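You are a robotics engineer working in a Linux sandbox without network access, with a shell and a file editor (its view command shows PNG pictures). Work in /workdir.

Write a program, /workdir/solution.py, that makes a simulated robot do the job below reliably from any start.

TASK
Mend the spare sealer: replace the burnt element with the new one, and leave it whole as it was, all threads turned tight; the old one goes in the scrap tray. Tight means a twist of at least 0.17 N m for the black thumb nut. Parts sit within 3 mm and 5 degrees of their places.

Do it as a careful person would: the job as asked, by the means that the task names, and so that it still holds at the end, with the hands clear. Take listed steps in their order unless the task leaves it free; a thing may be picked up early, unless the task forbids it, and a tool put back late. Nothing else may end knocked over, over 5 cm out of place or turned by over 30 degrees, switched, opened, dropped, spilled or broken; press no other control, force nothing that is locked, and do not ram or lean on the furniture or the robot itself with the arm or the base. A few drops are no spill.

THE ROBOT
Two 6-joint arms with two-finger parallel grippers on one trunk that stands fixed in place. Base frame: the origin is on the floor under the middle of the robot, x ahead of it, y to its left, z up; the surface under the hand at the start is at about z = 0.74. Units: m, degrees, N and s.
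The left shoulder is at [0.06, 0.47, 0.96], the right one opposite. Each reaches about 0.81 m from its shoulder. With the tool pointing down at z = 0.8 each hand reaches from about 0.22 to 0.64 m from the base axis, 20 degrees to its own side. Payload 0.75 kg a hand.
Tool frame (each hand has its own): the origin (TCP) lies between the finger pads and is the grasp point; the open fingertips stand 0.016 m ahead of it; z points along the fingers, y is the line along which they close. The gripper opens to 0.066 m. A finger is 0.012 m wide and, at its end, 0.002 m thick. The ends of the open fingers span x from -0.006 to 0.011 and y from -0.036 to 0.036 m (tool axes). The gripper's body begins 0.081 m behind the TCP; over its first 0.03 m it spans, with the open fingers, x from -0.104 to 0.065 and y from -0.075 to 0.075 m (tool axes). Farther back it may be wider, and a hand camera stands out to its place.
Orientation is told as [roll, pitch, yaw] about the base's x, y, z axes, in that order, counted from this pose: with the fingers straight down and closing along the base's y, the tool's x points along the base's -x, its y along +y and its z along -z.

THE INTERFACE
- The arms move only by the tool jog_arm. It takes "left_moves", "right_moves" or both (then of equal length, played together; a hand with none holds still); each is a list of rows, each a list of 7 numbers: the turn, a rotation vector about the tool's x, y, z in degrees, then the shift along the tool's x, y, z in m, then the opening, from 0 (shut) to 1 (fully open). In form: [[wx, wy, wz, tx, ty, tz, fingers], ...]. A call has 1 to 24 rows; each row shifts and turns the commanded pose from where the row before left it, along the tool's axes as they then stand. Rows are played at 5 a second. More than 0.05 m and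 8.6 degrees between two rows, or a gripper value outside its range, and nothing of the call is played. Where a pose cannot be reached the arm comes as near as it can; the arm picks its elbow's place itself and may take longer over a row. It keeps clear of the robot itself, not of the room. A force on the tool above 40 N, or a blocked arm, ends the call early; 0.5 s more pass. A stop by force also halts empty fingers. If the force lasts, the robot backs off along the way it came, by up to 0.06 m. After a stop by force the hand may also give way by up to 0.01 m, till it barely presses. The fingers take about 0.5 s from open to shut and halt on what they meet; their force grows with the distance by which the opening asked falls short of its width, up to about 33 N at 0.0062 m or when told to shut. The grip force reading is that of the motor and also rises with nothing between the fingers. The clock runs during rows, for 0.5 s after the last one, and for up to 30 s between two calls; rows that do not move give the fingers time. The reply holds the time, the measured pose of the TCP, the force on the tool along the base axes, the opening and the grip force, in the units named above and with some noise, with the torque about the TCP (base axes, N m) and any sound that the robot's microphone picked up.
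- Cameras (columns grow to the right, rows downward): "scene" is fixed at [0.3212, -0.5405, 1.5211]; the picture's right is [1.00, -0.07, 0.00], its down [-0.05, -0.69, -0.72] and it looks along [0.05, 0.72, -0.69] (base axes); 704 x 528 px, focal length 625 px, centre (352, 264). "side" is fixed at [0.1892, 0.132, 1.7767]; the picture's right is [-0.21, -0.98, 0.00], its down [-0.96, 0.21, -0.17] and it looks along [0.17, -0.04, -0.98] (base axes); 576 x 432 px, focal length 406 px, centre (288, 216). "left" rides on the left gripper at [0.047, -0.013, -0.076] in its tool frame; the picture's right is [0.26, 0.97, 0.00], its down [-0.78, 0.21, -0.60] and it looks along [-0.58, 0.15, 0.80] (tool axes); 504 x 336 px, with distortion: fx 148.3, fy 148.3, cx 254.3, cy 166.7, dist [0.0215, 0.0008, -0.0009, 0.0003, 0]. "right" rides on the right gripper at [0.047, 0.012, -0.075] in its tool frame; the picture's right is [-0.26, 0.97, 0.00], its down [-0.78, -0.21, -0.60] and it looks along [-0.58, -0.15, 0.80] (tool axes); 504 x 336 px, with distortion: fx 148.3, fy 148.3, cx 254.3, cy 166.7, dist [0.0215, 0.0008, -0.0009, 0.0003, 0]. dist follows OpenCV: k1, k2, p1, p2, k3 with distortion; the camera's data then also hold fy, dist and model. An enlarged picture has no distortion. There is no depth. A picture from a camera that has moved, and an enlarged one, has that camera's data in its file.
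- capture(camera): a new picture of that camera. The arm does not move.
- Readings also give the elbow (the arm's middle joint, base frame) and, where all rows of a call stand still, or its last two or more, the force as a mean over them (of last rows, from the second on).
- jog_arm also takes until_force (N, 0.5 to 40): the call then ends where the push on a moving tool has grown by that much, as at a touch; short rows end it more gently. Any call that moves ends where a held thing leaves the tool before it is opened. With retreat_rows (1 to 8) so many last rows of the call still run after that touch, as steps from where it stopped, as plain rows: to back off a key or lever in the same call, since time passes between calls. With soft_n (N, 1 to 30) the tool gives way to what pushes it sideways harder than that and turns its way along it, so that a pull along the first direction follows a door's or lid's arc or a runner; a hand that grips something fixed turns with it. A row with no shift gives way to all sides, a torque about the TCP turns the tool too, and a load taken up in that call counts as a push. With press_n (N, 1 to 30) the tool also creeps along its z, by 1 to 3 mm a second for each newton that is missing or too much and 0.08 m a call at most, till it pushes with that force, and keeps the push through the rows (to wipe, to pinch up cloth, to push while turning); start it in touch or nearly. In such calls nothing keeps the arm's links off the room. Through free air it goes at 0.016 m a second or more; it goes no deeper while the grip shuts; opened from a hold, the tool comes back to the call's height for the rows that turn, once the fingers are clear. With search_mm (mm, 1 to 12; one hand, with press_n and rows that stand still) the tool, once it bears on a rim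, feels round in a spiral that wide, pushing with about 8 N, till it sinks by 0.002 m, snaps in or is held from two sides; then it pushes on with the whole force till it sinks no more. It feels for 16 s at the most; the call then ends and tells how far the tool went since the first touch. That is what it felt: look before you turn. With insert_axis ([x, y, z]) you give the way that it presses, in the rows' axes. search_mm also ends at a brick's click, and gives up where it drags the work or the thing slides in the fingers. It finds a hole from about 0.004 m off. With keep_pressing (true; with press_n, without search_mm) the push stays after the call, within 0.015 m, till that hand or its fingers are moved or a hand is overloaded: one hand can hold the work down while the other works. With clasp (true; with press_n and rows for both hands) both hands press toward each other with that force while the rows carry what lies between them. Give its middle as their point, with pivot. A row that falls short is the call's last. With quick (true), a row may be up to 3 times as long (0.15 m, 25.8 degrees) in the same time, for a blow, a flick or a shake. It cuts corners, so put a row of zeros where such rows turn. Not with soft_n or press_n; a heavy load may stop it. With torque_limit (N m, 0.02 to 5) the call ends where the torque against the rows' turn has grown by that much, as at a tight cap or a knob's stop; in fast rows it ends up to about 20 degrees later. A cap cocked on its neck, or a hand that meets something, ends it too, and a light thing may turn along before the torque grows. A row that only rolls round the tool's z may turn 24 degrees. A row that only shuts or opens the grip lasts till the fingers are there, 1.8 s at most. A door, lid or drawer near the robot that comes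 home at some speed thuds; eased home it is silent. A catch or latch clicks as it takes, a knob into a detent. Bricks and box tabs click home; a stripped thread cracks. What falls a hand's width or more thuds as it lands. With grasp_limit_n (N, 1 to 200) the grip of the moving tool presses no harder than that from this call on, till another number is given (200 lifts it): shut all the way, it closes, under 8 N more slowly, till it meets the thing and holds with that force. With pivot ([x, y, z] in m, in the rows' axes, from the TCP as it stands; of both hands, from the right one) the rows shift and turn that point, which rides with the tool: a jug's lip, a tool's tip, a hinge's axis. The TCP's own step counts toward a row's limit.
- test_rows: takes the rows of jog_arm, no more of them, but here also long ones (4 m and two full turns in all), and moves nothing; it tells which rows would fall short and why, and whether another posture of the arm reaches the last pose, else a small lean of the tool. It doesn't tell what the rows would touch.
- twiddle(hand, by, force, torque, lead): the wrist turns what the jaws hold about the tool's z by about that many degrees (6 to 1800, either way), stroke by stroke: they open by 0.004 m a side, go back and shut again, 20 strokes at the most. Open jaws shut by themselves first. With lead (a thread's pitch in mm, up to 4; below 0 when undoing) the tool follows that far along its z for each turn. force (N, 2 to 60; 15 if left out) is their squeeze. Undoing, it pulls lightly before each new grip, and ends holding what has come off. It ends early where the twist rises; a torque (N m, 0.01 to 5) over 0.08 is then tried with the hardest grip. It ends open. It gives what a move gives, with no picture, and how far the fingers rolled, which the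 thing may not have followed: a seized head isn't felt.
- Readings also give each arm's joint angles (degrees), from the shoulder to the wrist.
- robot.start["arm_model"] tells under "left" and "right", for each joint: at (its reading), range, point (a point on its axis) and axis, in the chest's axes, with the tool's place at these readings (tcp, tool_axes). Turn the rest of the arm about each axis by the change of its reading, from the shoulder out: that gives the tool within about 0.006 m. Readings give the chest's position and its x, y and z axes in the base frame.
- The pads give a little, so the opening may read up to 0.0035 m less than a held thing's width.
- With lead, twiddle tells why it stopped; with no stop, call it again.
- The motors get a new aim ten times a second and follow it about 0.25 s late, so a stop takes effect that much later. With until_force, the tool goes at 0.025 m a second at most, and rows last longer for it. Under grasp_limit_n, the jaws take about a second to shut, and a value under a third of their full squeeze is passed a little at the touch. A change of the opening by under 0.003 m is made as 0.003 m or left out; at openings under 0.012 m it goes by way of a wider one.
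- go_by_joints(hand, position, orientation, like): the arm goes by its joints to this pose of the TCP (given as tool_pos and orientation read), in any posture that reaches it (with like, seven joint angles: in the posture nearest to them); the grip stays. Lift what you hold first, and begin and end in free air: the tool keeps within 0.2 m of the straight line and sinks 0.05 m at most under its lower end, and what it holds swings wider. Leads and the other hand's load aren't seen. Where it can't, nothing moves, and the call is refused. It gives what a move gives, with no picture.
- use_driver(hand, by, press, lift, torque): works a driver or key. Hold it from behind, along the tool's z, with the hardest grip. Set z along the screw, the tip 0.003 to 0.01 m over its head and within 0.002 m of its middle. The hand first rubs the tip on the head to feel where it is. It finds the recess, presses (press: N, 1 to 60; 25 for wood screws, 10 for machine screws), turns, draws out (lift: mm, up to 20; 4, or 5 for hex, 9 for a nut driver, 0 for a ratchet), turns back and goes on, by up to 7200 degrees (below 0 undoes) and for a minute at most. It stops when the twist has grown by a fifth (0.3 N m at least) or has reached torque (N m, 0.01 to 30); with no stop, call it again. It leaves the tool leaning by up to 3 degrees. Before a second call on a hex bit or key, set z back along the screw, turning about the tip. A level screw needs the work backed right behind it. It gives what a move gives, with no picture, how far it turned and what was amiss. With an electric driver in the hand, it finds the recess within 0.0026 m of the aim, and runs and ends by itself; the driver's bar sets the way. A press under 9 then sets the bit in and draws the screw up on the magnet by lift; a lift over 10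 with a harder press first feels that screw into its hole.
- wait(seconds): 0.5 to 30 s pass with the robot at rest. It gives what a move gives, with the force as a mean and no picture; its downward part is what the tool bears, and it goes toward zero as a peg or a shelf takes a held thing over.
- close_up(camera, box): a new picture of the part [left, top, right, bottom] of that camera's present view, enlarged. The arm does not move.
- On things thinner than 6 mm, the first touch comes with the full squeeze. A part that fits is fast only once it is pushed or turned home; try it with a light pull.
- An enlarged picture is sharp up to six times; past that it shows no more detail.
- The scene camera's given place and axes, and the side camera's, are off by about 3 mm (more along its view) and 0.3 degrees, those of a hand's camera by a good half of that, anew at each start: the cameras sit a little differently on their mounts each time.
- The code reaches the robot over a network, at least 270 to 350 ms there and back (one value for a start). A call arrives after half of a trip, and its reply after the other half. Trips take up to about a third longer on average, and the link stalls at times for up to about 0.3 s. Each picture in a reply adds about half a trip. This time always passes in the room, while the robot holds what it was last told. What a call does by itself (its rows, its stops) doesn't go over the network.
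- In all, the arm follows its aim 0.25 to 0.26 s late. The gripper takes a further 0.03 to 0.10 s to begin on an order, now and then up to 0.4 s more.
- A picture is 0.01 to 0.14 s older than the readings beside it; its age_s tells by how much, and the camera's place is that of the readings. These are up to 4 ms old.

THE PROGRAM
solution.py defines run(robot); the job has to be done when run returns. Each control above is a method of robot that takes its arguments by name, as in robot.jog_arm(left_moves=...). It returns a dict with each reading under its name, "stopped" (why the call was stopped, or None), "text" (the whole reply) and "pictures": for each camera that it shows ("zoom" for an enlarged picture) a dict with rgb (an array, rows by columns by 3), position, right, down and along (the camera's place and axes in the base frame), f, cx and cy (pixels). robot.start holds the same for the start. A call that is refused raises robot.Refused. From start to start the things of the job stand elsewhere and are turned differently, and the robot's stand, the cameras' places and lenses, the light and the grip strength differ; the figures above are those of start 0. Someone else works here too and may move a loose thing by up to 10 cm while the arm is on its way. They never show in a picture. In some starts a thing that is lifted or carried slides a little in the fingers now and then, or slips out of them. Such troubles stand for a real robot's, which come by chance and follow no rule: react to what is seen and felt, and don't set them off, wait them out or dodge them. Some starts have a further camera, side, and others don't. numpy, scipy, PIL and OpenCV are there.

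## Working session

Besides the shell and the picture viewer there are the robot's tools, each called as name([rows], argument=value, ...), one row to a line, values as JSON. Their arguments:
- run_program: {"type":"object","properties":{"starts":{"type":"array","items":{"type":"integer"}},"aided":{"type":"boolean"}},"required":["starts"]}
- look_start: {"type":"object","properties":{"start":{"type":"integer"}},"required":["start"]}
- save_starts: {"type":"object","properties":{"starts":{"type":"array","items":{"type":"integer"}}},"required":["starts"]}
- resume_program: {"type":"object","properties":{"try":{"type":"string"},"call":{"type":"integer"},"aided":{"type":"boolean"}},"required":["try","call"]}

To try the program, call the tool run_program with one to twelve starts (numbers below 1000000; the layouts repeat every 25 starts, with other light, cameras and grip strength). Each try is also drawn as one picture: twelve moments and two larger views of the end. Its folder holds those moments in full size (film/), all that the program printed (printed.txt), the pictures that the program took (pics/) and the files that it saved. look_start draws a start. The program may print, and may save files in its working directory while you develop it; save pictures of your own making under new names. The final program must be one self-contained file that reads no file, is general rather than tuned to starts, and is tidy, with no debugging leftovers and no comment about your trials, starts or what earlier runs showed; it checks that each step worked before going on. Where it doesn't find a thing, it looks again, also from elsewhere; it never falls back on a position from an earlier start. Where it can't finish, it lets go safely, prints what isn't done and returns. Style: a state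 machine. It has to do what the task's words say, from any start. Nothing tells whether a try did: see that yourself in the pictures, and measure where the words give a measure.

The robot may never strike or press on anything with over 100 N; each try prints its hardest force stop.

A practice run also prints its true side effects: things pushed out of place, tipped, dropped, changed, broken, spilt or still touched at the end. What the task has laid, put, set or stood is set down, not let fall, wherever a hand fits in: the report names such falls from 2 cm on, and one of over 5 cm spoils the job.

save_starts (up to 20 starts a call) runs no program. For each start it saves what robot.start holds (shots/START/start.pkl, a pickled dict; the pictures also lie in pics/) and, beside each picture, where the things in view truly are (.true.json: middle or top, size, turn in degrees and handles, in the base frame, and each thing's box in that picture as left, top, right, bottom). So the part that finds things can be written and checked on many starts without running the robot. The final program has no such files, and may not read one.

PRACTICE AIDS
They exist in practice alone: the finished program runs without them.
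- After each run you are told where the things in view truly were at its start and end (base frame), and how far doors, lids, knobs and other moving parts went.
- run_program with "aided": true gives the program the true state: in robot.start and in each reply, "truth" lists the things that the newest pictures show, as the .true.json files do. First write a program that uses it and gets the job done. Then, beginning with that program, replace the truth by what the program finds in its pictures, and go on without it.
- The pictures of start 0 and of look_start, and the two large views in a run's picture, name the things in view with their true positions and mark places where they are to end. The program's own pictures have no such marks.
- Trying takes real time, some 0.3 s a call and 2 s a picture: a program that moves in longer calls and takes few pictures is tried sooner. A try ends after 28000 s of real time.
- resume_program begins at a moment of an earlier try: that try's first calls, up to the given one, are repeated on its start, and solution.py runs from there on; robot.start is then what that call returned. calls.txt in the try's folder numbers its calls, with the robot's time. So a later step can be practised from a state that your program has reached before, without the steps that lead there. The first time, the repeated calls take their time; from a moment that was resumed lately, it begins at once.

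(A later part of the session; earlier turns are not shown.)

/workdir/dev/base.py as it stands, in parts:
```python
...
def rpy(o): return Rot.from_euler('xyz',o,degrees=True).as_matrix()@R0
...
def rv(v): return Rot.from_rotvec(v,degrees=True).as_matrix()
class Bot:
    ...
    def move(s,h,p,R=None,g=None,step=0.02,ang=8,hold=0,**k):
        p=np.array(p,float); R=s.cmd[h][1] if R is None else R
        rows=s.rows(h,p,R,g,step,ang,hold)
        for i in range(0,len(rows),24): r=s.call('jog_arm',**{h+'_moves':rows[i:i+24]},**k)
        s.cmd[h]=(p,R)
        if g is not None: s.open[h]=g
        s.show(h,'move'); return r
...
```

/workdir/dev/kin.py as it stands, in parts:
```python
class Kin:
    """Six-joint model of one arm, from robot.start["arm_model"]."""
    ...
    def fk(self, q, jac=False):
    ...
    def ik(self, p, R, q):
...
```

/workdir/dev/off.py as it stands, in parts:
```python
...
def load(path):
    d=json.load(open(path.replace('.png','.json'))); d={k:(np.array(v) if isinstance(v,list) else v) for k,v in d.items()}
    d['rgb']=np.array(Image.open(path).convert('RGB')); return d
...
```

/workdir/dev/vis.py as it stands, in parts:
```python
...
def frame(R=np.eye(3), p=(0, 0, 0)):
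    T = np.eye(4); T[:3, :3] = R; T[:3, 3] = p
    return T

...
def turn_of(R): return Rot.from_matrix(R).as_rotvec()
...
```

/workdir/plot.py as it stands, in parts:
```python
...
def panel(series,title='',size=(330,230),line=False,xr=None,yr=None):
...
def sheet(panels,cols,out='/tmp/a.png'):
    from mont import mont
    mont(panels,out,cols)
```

View /tmp/a.png

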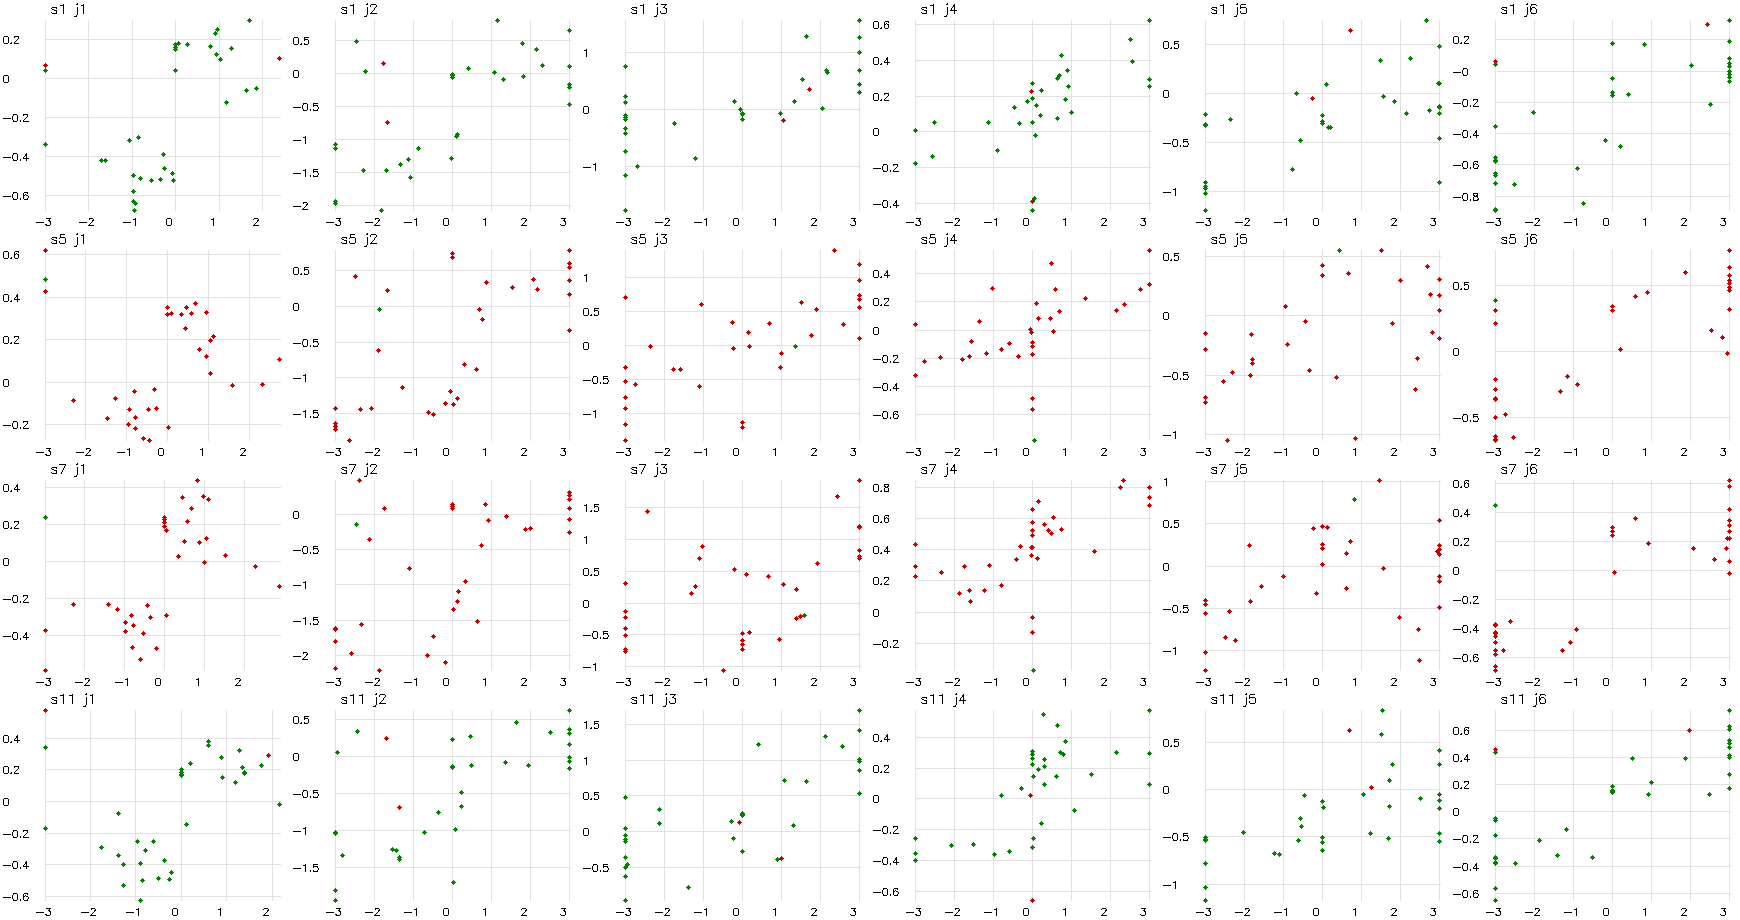

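```bash
cd /workdir && cat > an6b.py <<'E'
exec(open('dev/cal.py').read())
for si,s in enumerate((1,5,11)):
    st=pickle.load(open(f'shots/{s}/start.pkl','rb')); L=pickle.load(open(f'runs/007_start{s}/log.pkl','rb'))
    for h in('left','right'):
        K=Kin(st,h); k=0
        cmd=frame(rpy(st[h+'_orientation']),st[h+'_tool_pos'])
        for n,kw,r,p in L:
            if n!='jog_arm' or h+'_moves' not in kw: continue
            for row in kw[h+'_moves']:
                prev=cmd; cmd=cmd@frame(rv(row[:3]),row[3:6])
            k+=1
            if k<5 or k%8==0: print(s,h,cmd[:3,3],((np.array(r[h+'_tool_pos'])-cmd[:3,3])*1000).round(1),np.degrees(turn_of(rpy(r[h+'_orientation'])@cmd[:3,:3].T)).round(1),r[h+'_joint angles'],r['stopped'],[l for l in r['text'].split('\n') if ':' not in l[:22] ][:3])
print(L[1][2]['text'])
E
python3 an6b.py
```

```text
1 left [0.22  0.145 1.05 ] [ 2.3 -1.4 -2.9] [ 0.5 -0.  -0.2] [63.7, 1.2, 0.0, 91.0, -0.2, 88.2, 63.5] None ["left joints allow a turn about the tool's z of: [230.0, -110.0]"]
1 left [0.22 0.4  1.05] [ 0.8 -1.6 -0.5] [-0.6 -0.4 -0. ] [23.6, -35.5, 0.0, 123.5, 0.4, 91.4, 23.5] None ["left joints allow a turn about the tool's z of: [190.0, -150.0]"]
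1 left [ 0.33  -0.055  1.   ] [-6.8 37.3  3. ] [ 0.3 -0.1 -0.1] [61.7, 53.8, 0.0, 14.0, -0.2, 112.5, 61.5] None ['left hand out of reach, approached as far as the arm can: row 23 (row 23: the arm is stretched; short by 0.02 m and 0.0 degrees)', "left joints allow a turn about the tool's z of: [230.0, -110.0]"]
1 left [ 0.33  -0.055  1.   ] [-7.  37.5  2.9] [ 0.4 -0.1 -0.1] [61.7, 54.0, 0.0, 13.5, -0.2, 112.8, 61.5] None ["left joints allow a turn about the tool's z of: [230.0, -110.0]"]
1 left [ 0.4428 -0.0661  0.8815] [-10.8  33.8   6.9] [ 0.2 -0.1 -0.3] [54.1, 40.3, 0.0, 66.9, -2.7, 43.1, 73.6] None ["left joints allow a turn about the tool's z of: [250.0, -100.0]"]
1 left [ 0.4254 -0.0634  0.9302] [-11.8  35.5  -9.8] [0.9 1.  0. ] [54.7, 36.5, 0.0, 66.7, -0.2, 49.3, -27.5] None ["left joints allow a turn about the tool's z of: [140.0, -200.0]"]
1 left [ 0.4362 -0.0376  0.8843] [-12.3  35.4   2.4] [-0.1  0.3  0.2] [51.1, 42.5, 0.0, 59.6, 4.4, 61.6, -7.7] None ["left joints allow a turn about the tool's z of: [160.0, -180.0]"]
1 left [ 0.4315 -0.1017  0.9307] [-11.7  34.9 -11.1] [ 1.6  0.2 -0.5] [55.3, 36.1, 0.0, 74.6, 6.6, 24.8, 19.5] None ["left joints allow a turn about the tool's z of: [190.0, -150.0]"]
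1 right [ 0.25 -0.4   1.05] [-0.1  1.2  0.2] [ 0.4 -0.  -0. ] [20.2, -29.8, 0.0, 119.8, 0.4, 89.9, 20.1] None ["right joints allow a turn about the tool's z of: [150.0, -190.0]"]
1 right [ 0.33  -0.055  1.   ] [ 0.3 -2.5 -0.9] [-0.4  0.2  0. ] [56.8, 28.3, 0.0, 61.1, 0.0, 91.0, 56.7] None ["right joints allow a turn about the tool's z of: [110.0, -230.0]"]
1 right [ 0.33  -0.055  1.   ] [ 0.7 -2.  -1. ] [-0.4  0.2  0. ] [56.8, 28.5, 0.0, 60.9, 0.0, 91.1, 56.8] None ["right joints allow a turn about the tool's z of: [110.0, -230.0]"]
1 right [ 0.33  -0.055  1.   ] [ 0.9 -2.2 -1.1] [-0.5  0.1 -0.2] [56.8, 28.5, 0.0, 60.9, -0.1, 91.1, 56.9] None ["right joints allow a turn about the tool's z of: [110.0, -230.0]"]
1 right [ 0.4143 -0.1088  0.948 ] [-1.1  4.2 -9.4] [-0.9  0.3  0.6] [46.9, 29.0, 0.0, 71.7, -2.3, 74.8, 38.9] None ["right joints allow a turn about the tool's z of: [130.0, -210.0]"]
1 right [ 0.4275 -0.1134  0.9181] [-2.7  3.3 -7.7] [-0.6  0.7 -0.3] [45.7, 29.3, 0.0, 77.0, -3.0, 66.4, -6.2] None ["right joints allow a turn about the tool's z of: [180.0, -160.0]"]
1 right [ 0.4265 -0.0963  0.9185] [-3.2  3.3 -9.8] [-0.9  0.8 -0.2] [46.1, 35.6, 0.0, 66.1, -0.1, 76.3, -31.7] None ["right joints allow a turn about the tool's z of: [200.0, -140.0]"]
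1 right [ 0.4221 -0.1272  0.9458] [-2.4  2.8 -9.2] [-0.7  0.7 -0.1] [43.1, 26.4, 0.0, 76.4, 2.1, 71.6, 1.4] None ["right joints allow a turn about the tool's z of: [170.0, -170.0]"]
5 left [0.22   0.1599 1.05  ] [ 1.7 -1.8 -2.1] [ 0.2  0.1 -0. ] [62.6, -1.3, 0.0, 93.9, 0.0, 87.7, 62.5] None ["left joints allow a turn about the tool's z of: [230.0, -110.0]"]
5 left [0.22 0.4  1.05] [ 0.2 -0.8  0.1] [-0.7 -0.2  0.2] [23.2, -35.6, 0.0, 123.5, 0.6, 91.7, 23.3] None ["left joints allow a turn about the tool's z of: [190.0, -150.0]"]
5 left [0.33  0.037 1.   ] [ 0.2  4.3 -0.3] [ 0.1  0.2 -0.1] [57.7, 31.6, 0.0, 55.5, 0.2, 93.1, 57.6] None ["left joints allow a turn about the tool's z of: [230.0, -110.0]"]
5 left [0.33  0.037 1.   ] [0.6 3.8 0.2] [-0.   0.2  0. ] [57.7, 31.7, 0.0, 55.3, 0.1, 93.2, 57.7] None ["left joints allow a turn about the tool's z of: [230.0, -110.0]"]
5 left [0.4677 0.0254 0.8815] [-2.7  1.4 -0.1] [ 0.5  0.5 -0.6] [48.2, 47.3, 0.0, 51.1, -2.1, 69.4, 73.3] None ["left joints allow a turn about the tool's z of: [250.0, -100.0]"]
5 left [0.4501 0.0259 0.9302] [ -0.5  -2.4 -12.5] [0.7 1.  0.1] [49.2, 45.1, 0.0, 48.0, -1.0, 75.8, -25.6] None ["left joints allow a turn about the tool's z of: [150.0, -200.0]"]
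5 left [0.4576 0.0528 0.8843] [-1.5 -1.1  1.3] [0.1 0.3 0.5] [45.6, 53.7, 0.0, 37.1, 2.9, 89.5, -3.8] None ["left joints allow a turn about the tool's z of: [170.0, -180.0]"]
5 left [ 0.461  -0.0114  0.9307] [ -2.2  -1.4 -12.9] [ 1.3  0.6 -0.8] [49.8, 40.5, 0.0, 59.9, 2.7, 52.5, 25.0] None ["left joints allow a turn about the tool's z of: [200.0, -150.0]"]
5 right [ 0.25 -0.4   1.05] [ 1.5  1.6 -0.2] [ 0.9 -0.2 -0.1] [19.8, -29.7, 0.0, 119.9, 0.8, 89.4, 19.9] None ["right joints allow a turn about the tool's z of: [150.0, -190.0]"]
5 right [0.33  0.037 1.   ] [ -2.6 -21.    2. ] [-0.   0.1  0.1] [61.1, 52.6, 0.0, 16.6, 0.1, 110.9, 61.0] None ['right hand out of reach, approached as far as the arm can: row 23 (row 23: the arm is stretched; short by 0.019 m and 0.0 degrees)', "right joints allow a turn about the tool's z of: [110.0, -230.0]"]
5 right [0.33  0.037 1.   ] [ -2.6 -21.    2.1] [-0.   0.   0.1] [61.1, 52.6, 0.0, 16.6, 0.1, 110.9, 61.0] None ["right joints allow a turn about the tool's z of: [110.0, -230.0]"]
5 right [0.33  0.037 1.   ] [ -1.9 -20.5   2.1] [ 0.2 -0.1  0.1] [61.1, 52.6, 0.0, 16.5, 0.0, 110.6, 61.0] None ["right joints allow a turn about the tool's z of: [110.0, -230.0]"]
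5 right [ 0.4448 -0.0205  0.948 ] [ -6.8 -21.3 -15.2] [-1.3  1.2  0.7] [49.1, 37.3, 0.0, 59.3, -1.7, 70.7, 33.9] None ["right joints allow a turn about the tool's z of: [140.0, -210.0]"]
5 right [ 0.4585 -0.0235  0.9181] [ -5.6 -16.9  -9.1] [ 0.2  0.8 -0.1] [48.3, 36.3, 0.0, 66.9, -2.5, 58.0, -10.8] None ["right joints allow a turn about the tool's z of: [180.0, -160.0]"]
5 right [ 0.4554 -0.0066  0.9185] [ -9.3 -20.1 -16.7] [-1.1  1.7 -0.1] [48.8, 40.4, 0.0, 60.2, 0.5, 64.0, -36.3] None ["right joints allow a turn about the tool's z of: [210.0, -130.0]"]
5 right [ 0.4549 -0.0379  0.9458] [ -6.5 -16.5  -9.4] [-0.3  1.1  0.1] [45.9, 36.4, 0.0, 60.4, 3.0, 70.3, -3.4] None ["right joints allow a turn about the tool's z of: [170.0, -170.0]"]
11 left [0.22   0.0979 1.05  ] [ 2.6 -0.6 -4.2] [ 0.5  0.2 -0.3] [66.5, 9.6, 0.0, 80.5, 0.0, 90.5, 66.1] None ["left joints allow a turn about the tool's z of: [240.0, -100.0]"]
11 left [0.22 0.4  1.05] [ 0.3 -0.7 -1.2] [-0.8 -0.2  0.1] [23.1, -35.6, 0.0, 123.7, 0.7, 91.5, 23.1] None ["left joints allow a turn about the tool's z of: [190.0, -150.0]"]
11 left [ 0.3178 -0.0569  1.0056] [-4.2 36.   2. ] [0.1 0.  0. ] [62.7, 52.7, 0.0, 15.3, 0.0, 112.1, 62.7] None ['left hand out of reach, approached as far as the arm can: row 23 (row 23: the arm is stretched; short by 0.015 m and 0.0 degrees)', "left joints allow a turn about the tool's z of: [230.0, -110.0]"]
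11 left [ 0.33  -0.114  1.   ] [-16.5  93.    7.1] [0.1 0.  0.1] [62.7, 52.8, 0.0, 15.1, 0.0, 112.2, 62.7] None ['left hand out of reach, approached as far as the arm can: row 1 (row 1: the arm is stretched; short by 0.019 m and 0.0 degrees)', "left joints allow a turn about the tool's z of: [230.0, -110.0]"]
11 left [ 0.33  -0.114  1.   ] [-16.1  91.4   0.3] [ 0.4  0.3 -0. ] [62.7, 54.8, 0.0, 12.5, 0.1, 113.2, 62.8] None ["left joints allow a turn about the tool's z of: [230.0, -110.0]"]
11 left [ 0.4546 -0.1885  0.9133] [-18.2  94.2   1.6] [ 0.4  0.2 -0.2] [54.1, 53.6, 0.0, 37.5, 8.9, 58.5, -11.3] None ["left joints allow a turn about the tool's z of: [160.0, -180.0]"]
11 left [ 0.4316 -0.1884  0.9086] [-18.4  91.4  -8.1] [1.1 0.6 0.1] [57.7, 46.8, 0.0, 54.4, 1.7, 44.0, 76.2] None ["left joints allow a turn about the tool's z of: [250.0, -100.0]"]
11 left [ 0.4539 -0.1606  0.8803] [-21.6  92.3   5. ] [ 0.2  0.4 -0.2] [55.9, 42.6, 0.0, 66.7, -3.4, 32.1, 15.5] None ["left joints allow a turn about the tool's z of: [190.0, -160.0]"]
11 right [ 0.25 -0.4   1.05] [1.6 2.2 0.7] [ 0.5 -0.6  0.1] [20.5, -29.9, 0.0, 119.8, 0.3, 89.4, 20.3] None ["right joints allow a turn about the tool's z of: [150.0, -190.0]"]
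11 right [ 0.33  -0.114  1.   ] [ 0.2 -3.2  0.3] [-0.3 -0.1 -0. ] [52.6, 17.4, 0.0, 78.1, -0.2, 84.7, 52.6] None ["right joints allow a turn about the tool's z of: [120.0, -220.0]"]
11 right [ 0.33  -0.114  1.   ] [ 0.7 -2.7  0.3] [-0.3 -0.1 -0. ] [52.6, 17.5, 0.0, 77.9, -0.2, 84.8, 52.6] None ["right joints allow a turn about the tool's z of: [120.0, -220.0]"]
11 right [ 0.33  -0.114  1.   ] [ 1.2 -2.4  0.2] [-0.6  0.1  0. ] [52.6, 17.8, 0.0, 77.4, -0.2, 85.3, 52.6] None ["right joints allow a turn about the tool's z of: [120.0, -220.0]"]
11 right [ 0.4414 -0.1714  0.948 ] [ 0.5  5.1 -6.1] [-0.6  0.3  0.8] [39.3, 24.4, 0.0, 78.7, -2.1, 71.9, 24.4] None ["right joints allow a turn about the tool's z of: [150.0, -200.0]"]
11 right [ 0.4551 -0.1744  0.9181] [-0.8  1.6 -6.1] [-0.3  1.  -0.2] [37.8, 25.5, 0.0, 83.1, -2.3, 63.8, -21.3] None ["right joints allow a turn about the tool's z of: [190.0, -150.0]"]
11 right [ 0.4521 -0.1575  0.9185] [-0.2  2.3 -7.4] [-0.6  0.6 -0.1] [38.8, 30.8, 0.0, 74.0, 0.0, 73.0, -46.0] None ["right joints allow a turn about the tool's z of: [220.0, -120.0]"]
11 right [ 0.4514 -0.1888  0.9458] [-0.7  4.  -4.9] [-0.2  0.7 -0. ] [35.1, 23.2, 0.0, 80.8, 2.6, 70.4, -13.7] None ["right joints allow a turn about the tool's z of: [190.0, -160.0]"]
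time_s: 6.4
left_tool_pos: [0.2203, 0.3993, 1.0488]
left_orientation: [-0.8, -0.2, 0.1]
left_contact_force: [4.3, -3.8, 4.3]
left_wrist_torque: [0.04, -0.13, 0.12]
left_grip_width: 0.066
left_grasp_force: 0.1
left_joint angles: [23.1, -35.6, 0.0, 123.7, 0.7, 91.5, 23.1]
left_elbow: [-0.0559, 0.5189, 1.2391]
right_tool_pos: [0.351, -0.2261, 1.0067]
right_orientation: [-0.9, 1.0, 0.1]
right_contact_force: [-1.7, -0.9, -0.2]
right_wrist_torque: [-0.03, -0.11, -0.01]
right_grip_width: 0.066
right_grasp_force: 0.1
right_joint angles: [40.0, 5.5, 0.0, 93.4, 0.0, 82.5, 39.8]
right_elbow: [0.128, -0.413, 1.2531]
left joints allow a turn about the tool's z of: [190.0, -150.0]
chest position: [0.0002, -0.0001, 0.9599]
chest axes: [[1.0, 0.0, 0.0], [0.0, 1.0, 0.0], [0.0, 0.0, 1.0]]
```

```bash
cd /workdir && cat > dev/e6.py <<'E'
def run(robot):
    b=Bot(robot); b.show=lambda *a:None
    b.move('left',[0.22,b.cmd['left'][0][1],1.05],rpy([0,0,0]))
    b.move('left',[0.3,0.4,1.05],rpy([0,0,0]))
    h='right'; K=Kin(robot.start,h)
    b.move(h,[0.36,-0.05,0.88],rpy([0,0,40]))
    rng=np.random.default_rng(1); out=[]
    q=K.ik(*b.cmd[h],np.array(b.last[h+'_joint angles'])[K.use])[0]
    def go(q,tag,hold=0):
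        p,R=K.fk(q); b.move(h,p,R,hold=hold); L=b.last
        out.append((tag,q.copy(),L['time_s'],L[h+'_tool_pos'],L[h+'_orientation'],L[h+'_contact_force'],L[h+'_wrist_torque'],L[h+'_joint angles']))
    for sg,n in((1,14),(-1,22),(1,22),(-1,14)):
        for i in range(n): q=q+sg*np.array([.1,.2,.2,.1,.15,.1]); go(q,0)
    for i in range(4): go(q,1,hold=5)
    q0=q.copy()
    for i in range(70):
        q=q0+0.8*(q-q0)+rng.normal(0,1,6)*np.array([.6,1.2,1.2,.8,1,.8])*(1 if i<40 else 2); go(q,2)
        if i%5==0: go(q,3,hold=3)
    pickle.dump(out,open('out.pkl','wb'))
E
cat dev/base.py dev/kin.py dev/e6.py > solution.py
```

```text
(no output)
```

run_program(starts=[0,1,5,11])

```text
start 0: the program ran to its end; ended at 184 s after 163 calls; force stops 0; side effects: none; picture: runs/008_start0/film.png
truly, at the start (base frame, m): spare sealer middle [0.456, 0.127, 0.796], turned -93.0 degrees; new element middle [0.263, 0.07, 0.758], turned -90.0 degrees; jaw cover middle [0.454, 0.102, 0.802], turned -93.0 degrees; black thumb nut middle [0.461, 0.202, 0.814], turned -93.0 degrees; black thumb nut middle [0.448, 0.002, 0.814], turned -93.0 degrees; scrap tray top [0.568, 0.077, 0.744], turned -90.0 degrees; spare sealer arm middle [0.468, 0.327, 0.985], turned to 115.0 degrees (shut 0.0, open 115.0); strip rest middle [0.307, 0.07, 0.748], turned -90.0 degrees; folded red t-shirt middle [0.448, -0.2, 0.771], turned -88.0 degrees; folded grey t-shirt middle [0.445, -0.196, 0.75], turned -91.0 degrees; scrap tray middle [0.568, 0.077, 0.753], turned -90.0 degrees; sealer leaflet middle [0.755, 0.056, 0.873], turned -82.0 degrees; yellow t-shirt middle [0.37, -0.44, 0.77], its own corners (two of the hem, then the upper outer ends) [[0.292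, -0.42, 0.742], [0.359, -0.468, 0.744], [0.359, -0.526, 0.741], [0.314, -0.351, 0.741]], the middle of its top edge [0.469, -0.464, 0.749], 17% lying open
truly, at the end (base frame, m): spare sealer middle [0.456, 0.127, 0.796], turned -93.0 degrees; new element middle [0.263, 0.07, 0.758], turned -90.0 degrees; jaw cover middle [0.454, 0.102, 0.802], turned -93.0 degrees; black thumb nut middle [0.461, 0.202, 0.814], turned -93.0 degrees; black thumb nut middle [0.448, 0.002, 0.814], turned -93.0 degrees; burnt element middle [0.454, 0.102, 0.802], turned -93.0 degrees; scrap tray top [0.568, 0.077, 0.744], turned -90.0 degrees; strip rest middle [0.307, 0.07, 0.748], turned -90.0 degrees; spare sealer arm middle [0.468, 0.327, 0.985], turned to 115.0 degrees (shut 0.0, open 115.0); folded red t-shirt middle [0.448, -0.2, 0.771], turned -88.0 degrees; folded grey t-shirt middle [0.445, -0.196, 0.75], turned -91.0 degrees; scrap tray middle [0.568, 0.077, 0.753], turned -90.0 degrees; sealer leaflet middle [0.755, 0.056, 0.873], turned -82.0 degrees; yellow t-shirt middle [0.37, -0.44, 0.77], its own corners (two of the hem, then the upper outer ends) [[0.292, -0.42, 0.742], [0.359, -0.468, 0.744], [0.359, -0.526, 0.741], [0.314, -0.351, 0.741]], the middle of its top edge [0.469, -0.464, 0.749], 17% lying open
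truly, parts that move: spare sealer arm turns from 0 (shut) to 115 (open) degrees: 115 at the start, 115 to 115 on the way, 115 at the end

start 1: the program ran to its end; ended at 198 s after 163 calls; force stops 0; side effects: none; picture: runs/008_start1/film.png
truly, at the start (base frame, m): spare sealer middle [0.453, -0.01, 0.796], turned -98.0 degrees; new element middle [0.261, -0.065, 0.758], turned -98.0 degrees; jaw cover middle [0.449, -0.035, 0.802], turned -98.0 degrees; black thumb nut middle [0.463, 0.064, 0.814], turned -98.0 degrees; black thumb nut middle [0.436, -0.134, 0.814], turned -98.0 degrees; scrap tray top [0.562, -0.067, 0.744], turned -92.0 degrees; spare sealer arm middle [0.48, 0.189, 0.985], turned to 115.0 degrees (shut 0.0, open 115.0); strip rest middle [0.305, -0.071, 0.748], turned -98.0 degrees; folded red t-shirt middle [0.428, -0.337, 0.771], turned -91.0 degrees; folded grey t-shirt middle [0.425, -0.334, 0.75], turned -94.0 degrees; scrap tray middle [0.562, -0.067, 0.753], turned -92.0 degrees
truly, at the end (base frame, m): spare sealer middle [0.453, -0.01, 0.796], turned -98.0 degrees; new element middle [0.261, -0.065, 0.758], turned -98.0 degrees; jaw cover middle [0.449, -0.035, 0.802], turned -98.0 degrees; black thumb nut middle [0.463, 0.064, 0.814], turned -98.0 degrees; black thumb nut middle [0.436, -0.134, 0.814], turned -98.0 degrees; scrap tray top [0.562, -0.067, 0.744], turned -92.0 degrees; strip rest middle [0.305, -0.071, 0.748], turned -98.0 degrees; scrap tray middle [0.562, -0.067, 0.753], turned -92.0 degrees; spare sealer arm middle [0.48, 0.189, 0.985], turned to 115.0 degrees (shut 0.0, open 115.0); folded red t-shirt middle [0.428, -0.337, 0.771], turned -91.0 degrees; folded grey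 t-shirt middle [0.425, -0.334, 0.75], turned -94.0 degrees; sealer leaflet middle [0.764, -0.055, 0.873], turned -95.0 degrees
truly, parts that move: spare sealer arm turns from 0 (shut) to 115 (open) degrees: 115 at the start, 115 to 115 on the way, 115 at the end

start 5: the program ran to its end; ended at 188 s after 163 calls; force stops 0; side effects: none; picture: runs/008_start5/film.png
truly, at the start (base frame, m): spare sealer middle [0.47, 0.082, 0.796], turned -91.0 degrees; new element middle [0.293, -0.013, 0.758], turned -84.0 degrees; jaw cover middle [0.47, 0.057, 0.802], turned -91.0 degrees; black thumb nut middle [0.471, 0.157, 0.814], turned -91.0 degrees; black thumb nut middle [0.469, -0.043, 0.814], turned -91.0 degrees; scrap tray top [0.589, 0.031, 0.744], turned -88.0 degrees; spare sealer arm middle [0.472, 0.283, 0.985], turned to 115.0 degrees (shut 0.0, open 115.0); strip rest middle [0.337, -0.008, 0.748], turned -84.0 degrees; folded red t-shirt middle [0.476, -0.249, 0.771], turned -87.0 degrees; folded grey t-shirt middle [0.473, -0.245, 0.75], turned -89.0 degrees; scrap tray middle [0.589, 0.031, 0.753], turned -88.0 degrees
truly, at the end (base frame, m): spare sealer middle [0.47, 0.082, 0.796], turned -91.0 degrees; new element middle [0.293, -0.013, 0.758], turned -84.0 degrees; jaw cover middle [0.47, 0.057, 0.802], turned -91.0 degrees; black thumb nut middle [0.471, 0.157, 0.814], turned -91.0 degrees; black thumb nut middle [0.469, -0.043, 0.814], turned -91.0 degrees; burnt element middle [0.47, 0.057, 0.802], turned -91.0 degrees; scrap tray top [0.589, 0.031, 0.744], turned -88.0 degrees; strip rest middle [0.337, -0.008, 0.748], turned -84.0 degrees; spare sealer arm middle [0.472, 0.283, 0.985], turned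 to 115.0 degrees (shut 0.0, open 115.0); scrap tray middle [0.589, 0.031, 0.753], turned -88.0 degrees; folded red t-shirt middle [0.476, -0.249, 0.771], turned -87.0 degrees; folded grey t-shirt middle [0.473, -0.245, 0.75], turned -89.0 degrees; sealer leaflet middle [0.818, -0.06, 0.873], turned -86.0 degrees
truly, parts that move: spare sealer arm turns from 0 (shut) to 115 (open) degrees: 115 at the start, 115 to 115 on the way, 115 at the end

start 11: the program ran to its end; ended at 202 s after 163 calls; force stops 0; side effects: none; picture: runs/008_start11/film.png
truly, at the start (base frame, m): spare sealer middle [0.467, -0.069, 0.796], turned -91.0 degrees; new element middle [0.288, -0.046, 0.758], turned -97.0 degrees; jaw cover middle [0.467, -0.094, 0.802], turned -91.0 degrees; black thumb nut middle [0.468, 0.006, 0.814], turned -91.0 degrees; black thumb nut middle [0.465, -0.194, 0.814], turned -91.0 degrees; scrap tray top [0.589, -0.103, 0.744], turned -94.0 degrees; spare sealer arm middle [0.471, 0.132, 0.985], turned to 115.0 degrees (shut 0.0, open 115.0); strip rest middle [0.332, -0.051, 0.748], turned -97.0 degrees; folded red t-shirt middle [0.446, -0.369, 0.771], turned -93.0 degrees; folded grey t-shirt middle [0.443, -0.365, 0.75], turned -96.0 degrees; scrap tray middle [0.589, -0.103, 0.753], turned -94.0 degrees; yellow t-shirt middle [0.348, -0.602, 0.77], its own corners (two of the hem, then the upper outer ends) [[0.273, -0.575, 0.742], [0.335, -0.629, 0.744], [0.33, -0.686, 0.741], [0.3, -0.509, 0.741]], the middle of its top edge [0.444, -0.634, 0.749], 17% lying open
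truly, at the end (base frame, m): spare sealer middle [0.467, -0.069, 0.796], turned -91.0 degrees; new element middle [0.288, -0.046, 0.758], turned -97.0 degrees; jaw cover middle [0.467, -0.094, 0.802], turned -91.0 degrees; black thumb nut middle [0.468, 0.006, 0.814], turned -91.0 degrees; black thumb nut middle [0.465, -0.194, 0.814], turned -91.0 degrees; burnt element middle [0.467, -0.094, 0.802], turned -91.0 degrees; scrap tray top [0.589, -0.103, 0.744], turned -94.0 degrees; strip rest middle [0.332, -0.051, 0.748], turned -97.0 degrees; spare sealer arm middle [0.471, 0.132, 0.985], turned to 115.0 degrees (shut 0.0, open 115.0); scrap tray middle [0.589, -0.103, 0.753], turned -94.0 degrees; folded grey t-shirt middle [0.443, -0.365, 0.75], turned -96.0 degrees; folded red t-shirt middle [0.446, -0.369, 0.771], turned -93.0 degrees
truly, parts that move: spare sealer arm turns from 0 (shut) to 115 (open) degrees: 115 at the start, 115 to 115 on the way, 115 at the end
```

```bash
cd /workdir && cat > an8.py <<'E'
exec(open('dev/cal.py').read())
from plot import *
def data(s):
    st=pickle.load(open(f'shots/{s}/start.pkl','rb')); O=pickle.load(open(f'runs/008_start{s}/out.pkl','rb')); K=Kin(st,'right')
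    tag=np.array([o[0] for o in O]); C=np.array([o[1] for o in O]); Q=[];TA=[]
    for o in O:
        q=K.ik(np.array(o[3]),rpy(o[4]),o[1])[0]; Q.append(q); TA.append(K.fk(q,True)[2].T@np.r_[o[5],o[6]])
    return tag,C,np.array(Q),np.array(TA),np.array([o[7] for o in O])[:,K.use]
if __name__=='__main__':
  ps=[]
  for s in(0,5):
    tag,C,Q,TA,QR=data(s); m=tag<2
    print(s,(Q-QR).mean(0),(Q-QR).std(0))
    for j in range(6): ps.append(panel([(C[m,j]-C[0,j],(Q[m,j]-C[0,j]))],f's{s} j{j+1} q vs cmd',(290,230),line=True))
    for j in range(6): ps.append(panel([((C-Q)[k,j],TA[k,j]) for k in(m,~m)],f's{s} j{j+1} tau vs err',(290,230)))
  sheet(ps,6)
E
python3 an8.py
```

```text
0 [ 0.0029  0.0387 -0.0523 -0.0022  0.0206  0.005 ] [0.0305 0.0456 0.0661 0.0352 0.0605 0.0413]
5 [-0.0129  0.0143 -0.003   0.0019 -0.0101 -0.0202] [0.0325 0.0411 0.0678 0.04   0.0645 0.0447]
```

View /tmp/a.png

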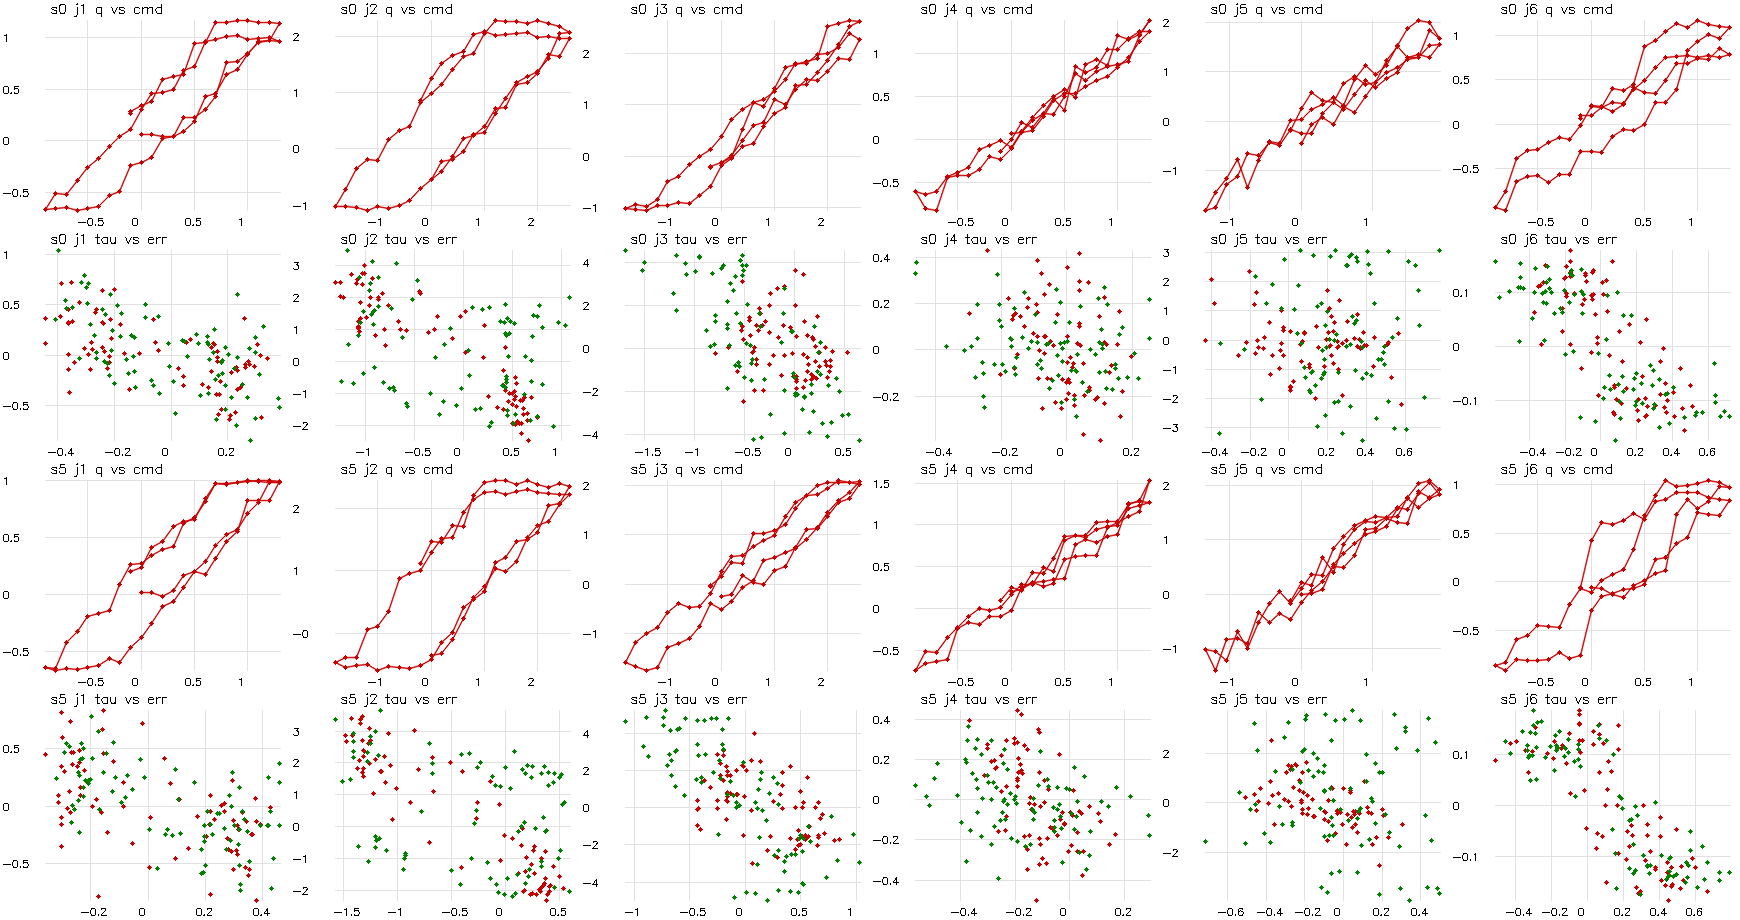

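```bash
cd /workdir && cat > an9.py <<'E'
exec(open('an8.py').read().split("if __name__")[0])
np.set_printoptions(precision=2)
for s in(0,1,5,11):
    tag,C,Q,TA,QR=data(s); O=pickle.load(open(f'runs/008_start{s}/out.pkl','rb'))
    i=np.where(tag==1)[0]
    for k in range(i[0]-2,i[-1]+1): print(s,tag[k],O[k][2],(C-Q)[k],O[k][3],O[k][4])
    i=np.where(tag==3)[0]; d=(Q[i]-Q[i-1]); print('rest change rms',np.sqrt((d**2).mean(0)), 'tcp',np.sqrt(((np.array([O[k][3] for k in i])-np.array([O[k-1][3] for k in i]))**2).mean(0))*1000)
    # fit play model
    from scipy.optimize import least_squares
    for j in range(6):
        def f(x):
            pred=np.clip(Q[:-1,j],C[1:,j]-x[0]-x[1],C[1:,j]-x[0]+x[1]); return Q[1:,j]-pred
        o=least_squares(f,[(C-Q)[:,j].mean(),0.2]); r=o.fun
        print('  j',j+1,o.x,'rms',r.std().round(3),'ac',[np.corrcoef(r[:-k],r[k:])[0,1].round(2) for k in(1,2,4)])
E
python3 an9.py
```

```text
0 0 77.2 [-0.34 -1.26  0.13  0.   -0.26 -0.1 ] [0.3542, -0.0508, 0.8666] [-0.4, 1.9, 40.2]
0 0 78.2 [-0.39 -1.06 -0.    0.04  0.03 -0.19] [0.3564, -0.0493, 0.8704] [-0.3, 1.0, 40.2]
0 1 80.2 [-0.36 -1.06  0.02  0.04  0.01 -0.17] [0.3566, -0.0494, 0.8705] [-0.3, 1.0, 40.2]
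0 1 82.2 [-0.36 -1.06  0.02  0.04  0.01 -0.17] [0.3566, -0.0494, 0.8705] [-0.3, 1.0, 40.2]
0 1 84.2 [-0.36 -1.06  0.02  0.04  0.01 -0.17] [0.3566, -0.0494, 0.8705] [-0.3, 1.0, 40.2]
0 1 86.2 [-0.36 -1.06  0.02  0.04  0.01 -0.17] [0.3566, -0.0494, 0.8705] [-0.3, 1.0, 40.2]
rest change rms [0.04 0.06 0.1  0.09 0.08 0.06] tcp [0.28 0.37 0.12]
  j 1 [-0.03  0.24] rms 0.073 ac [np.float64(0.18), np.float64(0.02), np.float64(-0.04)]
  j 2 [-0.2   0.81] rms 0.129 ac [np.float64(0.29), np.float64(0.27), np.float64(0.25)]
  j 3 [-0.34  0.55] rms 0.211 ac [np.float64(0.3), np.float64(0.24), np.float64(0.12)]
  j 4 [-0.04  0.1 ] rms 0.105 ac [np.float64(-0.04), np.float64(0.04), np.float64(-0.12)]
  j 5 [0.19 0.13] rms 0.21 ac [np.float64(0.16), np.float64(0.06), np.float64(0.2)]
  j 6 [0.04 0.33] rms 0.141 ac [np.float64(0.1), np.float64(0.05), np.float64(0.04)]
1 0 85.0 [-0.35 -1.57 -0.03  0.02 -0.52 -0.11] [0.3529, -0.0526, 0.8631] [-0.6, 2.6, 40.2]
1 0 86.2 [-0.3  -1.51 -0.19 -0.1  -0.24 -0.16] [0.3552, -0.0516, 0.8655] [-0.4, 1.9, 40.1]
1 1 88.2 [-0.29 -1.55 -0.13  0.   -0.29 -0.18] [0.3556, -0.0518, 0.8655] [-0.5, 1.9, 40.1]
1 1 90.3 [-0.29 -1.55 -0.13  0.   -0.29 -0.18] [0.3556, -0.0518, 0.8655] [-0.5, 1.9, 40.1]
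1 1 92.3 [-0.29 -1.55 -0.13  0.   -0.29 -0.18] [0.3556, -0.0518, 0.8655] [-0.5, 1.9, 40.1]
1 1 94.4 [-0.29 -1.55 -0.13  0.   -0.29 -0.18] [0.3556, -0.0518, 0.8655] [-0.5, 1.9, 40.1]
rest change rms [0.02 0.07 0.06 0.14 0.13 0.13] tcp [0.4  0.52 0.54]
  j 1 [-0.02  0.34] rms 0.07 ac [np.float64(0.21), np.float64(-0.14), np.float64(0.01)]
  j 2 [-0.67  0.85] rms 0.11 ac [np.float64(0.22), np.float64(0.22), np.float64(0.24)]
  j 3 [0.12 0.44] rms 0.198 ac [np.float64(0.03), np.float64(0.16), np.float64(0.05)]
  j 4 [0.09 0.14] rms 0.109 ac [np.float64(0.18), np.float64(-0.07), np.float64(0.1)]
  j 5 [-0.18  0.12] rms 0.204 ac [np.float64(-0.21), np.float64(-0.02), np.float64(-0.02)]
  j 6 [-0.08  0.28] rms 0.128 ac [np.float64(0.0), np.float64(0.05), np.float64(0.01)]
5 0 79.6 [-0.24 -1.47 -0.16 -0.25 -0.22 -0.43] [0.3533, -0.0522, 0.8633] [-0.3, 2.4, 39.7]
5 0 80.6 [-0.3  -1.32 -0.16 -0.19 -0.01 -0.04] [0.3556, -0.0504, 0.8673] [-0.2, 1.5, 40.2]
5 1 82.6 [-0.3  -1.32 -0.16 -0.19 -0.03 -0.04] [0.3556, -0.0504, 0.8674] [-0.2, 1.5, 40.2]
5 1 84.7 [-0.3  -1.32 -0.16 -0.19 -0.03 -0.04] [0.3556, -0.0504, 0.8674] [-0.2, 1.5, 40.2]
5 1 86.6 [-0.3  -1.32 -0.16 -0.19 -0.03 -0.04] [0.3556, -0.0504, 0.8674] [-0.2, 1.5, 40.2]
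5 1 88.6 [-0.3  -1.32 -0.16 -0.19 -0.03 -0.04] [0.3556, -0.0504, 0.8674] [-0.2, 1.5, 40.2]
rest change rms [0.03 0.09 0.14 0.07 0.18 0.07] tcp [0.3  0.37 0.57]
  j 1 [0.04 0.28] rms 0.061 ac [np.float64(0.23), np.float64(0.15), np.float64(0.08)]
  j 2 [-0.48  0.82] rms 0.102 ac [np.float64(0.02), np.float64(0.03), np.float64(-0.04)]
  j 3 [-0.    0.51] rms 0.191 ac [np.float64(0.31), np.float64(0.2), np.float64(0.16)]
  j 4 [-0.15  0.13] rms 0.114 ac [np.float64(-0.06), np.float64(0.04), np.float64(0.03)]
  j 5 [-0.03  0.15] rms 0.204 ac [np.float64(0.07), np.float64(0.11), np.float64(-0.06)]
  j 6 [0.12 0.35] rms 0.124 ac [np.float64(0.06), np.float64(-0.09), np.float64(0.03)]
11 0 86.8 [-0.41 -1.48 -0.27  0.24 -0.32 -0.34] [0.3528, -0.053, 0.8627] [-0.8, 2.5, 40.1]
11 0 87.9 [-0.5  -1.2  -0.45  0.37  0.21 -0.2 ] [0.3554, -0.0508, 0.867] [-0.7, 1.3, 40.4]
11 1 90.1 [-0.5  -1.12 -0.45  0.42  0.33 -0.21] [0.3559, -0.0505, 0.8677] [-0.7, 1.1, 40.4]
11 1 92.1 [-0.5  -1.12 -0.45  0.42  0.33 -0.21] [0.3559, -0.0505, 0.8677] [-0.7, 1.1, 40.4]
11 1 94.2 [-0.5  -1.12 -0.45  0.42  0.33 -0.21] [0.3559, -0.0505, 0.8677] [-0.7, 1.1, 40.4]
11 1 96.3 [-0.5  -1.12 -0.45  0.42  0.33 -0.21] [0.3559, -0.0505, 0.8677] [-0.7, 1.1, 40.4]
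rest change rms [0.04 0.04 0.09 0.11 0.12 0.06] tcp [0.44 0.37 0.31]
  j 1 [-0.07  0.36] rms 0.079 ac [np.float64(0.2), np.float64(0.02), np.float64(0.07)]
  j 2 [-0.68  0.79] rms 0.112 ac [np.float64(0.11), np.float64(0.14), np.float64(0.12)]
  j 3 [0.13 0.65] rms 0.206 ac [np.float64(0.24), np.float64(0.16), np.float64(0.19)]
  j 4 [0.37 0.14] rms 0.114 ac [np.float64(0.05), np.float64(0.13), np.float64(0.13)]
  j 5 [-0.13  0.18] rms 0.229 ac [np.float64(0.07), np.float64(0.11), np.float64(0.13)]
  j 6 [-0.03  0.31] rms 0.142 ac [np.float64(0.11), np.float64(0.01), np.float64(0.13)]
```

```bash
cd /workdir && cat > dev/e7.py <<'E'
def run(robot):
    b=Bot(robot); b.show=lambda *a:None
    b.move('left',[0.22,b.cmd['left'][0][1],1.05],rpy([0,0,0]))
    b.move('left',[0.3,0.4,1.05],rpy([0,0,0]))
    h='right'; K=Kin(robot.start,h)
    b.move(h,[0.36,-0.05,0.88],rpy([0,0,40]))
    rng=np.random.default_rng(1); out=[]
    q=K.ik(*b.cmd[h],np.array(b.last[h+'_joint angles'])[K.use])[0]
    def rec(q,tag):
        L=b.last
        out.append((tag,q.copy(),L['time_s'],L[h+'_tool_pos'],L[h+'_orientation'],L[h+'_contact_force'],L[h+'_wrist_torque'],L[h+'_joint angles']))
    def go(q,tag,hold=2,**k):
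        p,R=K.fk(q); b.move(h,p,R,hold=hold,**k); rec(q,tag)
    one=np.ones(6)
    for i in range(4): q=q+0.5*one; go(q,0)
    for i in range(16): q=q+0.004*one; go(q,1)
    for i in range(16): q=q+0.02*one; go(q,2)
    for i in range(16): q=q+0.06*one; go(q,3)
    for i in range(16): q=q+0.06*one; go(q,4,step=0.0002)
    for i in range(12): q=q+np.eye(6)[5]*0.2; go(q,5)
    for i in range(12): q=q+np.eye(6)[5]*3; go(q,6)
    for i in range(12): go(q,7,g=[0.5,1][i%2])
    for i in range(12): q=q+0.2*one; go(q,8)
    for i in range(4): q=q-0.7*one; go(q,0)
    for i in range(16): q=q-0.3*one; go(q,9,step=0.0005)
    pickle.dump(out,open('out.pkl','wb'))
E
cat dev/base.py dev/kin.py dev/e7.py > solution.py
```

```text
(no output)
```

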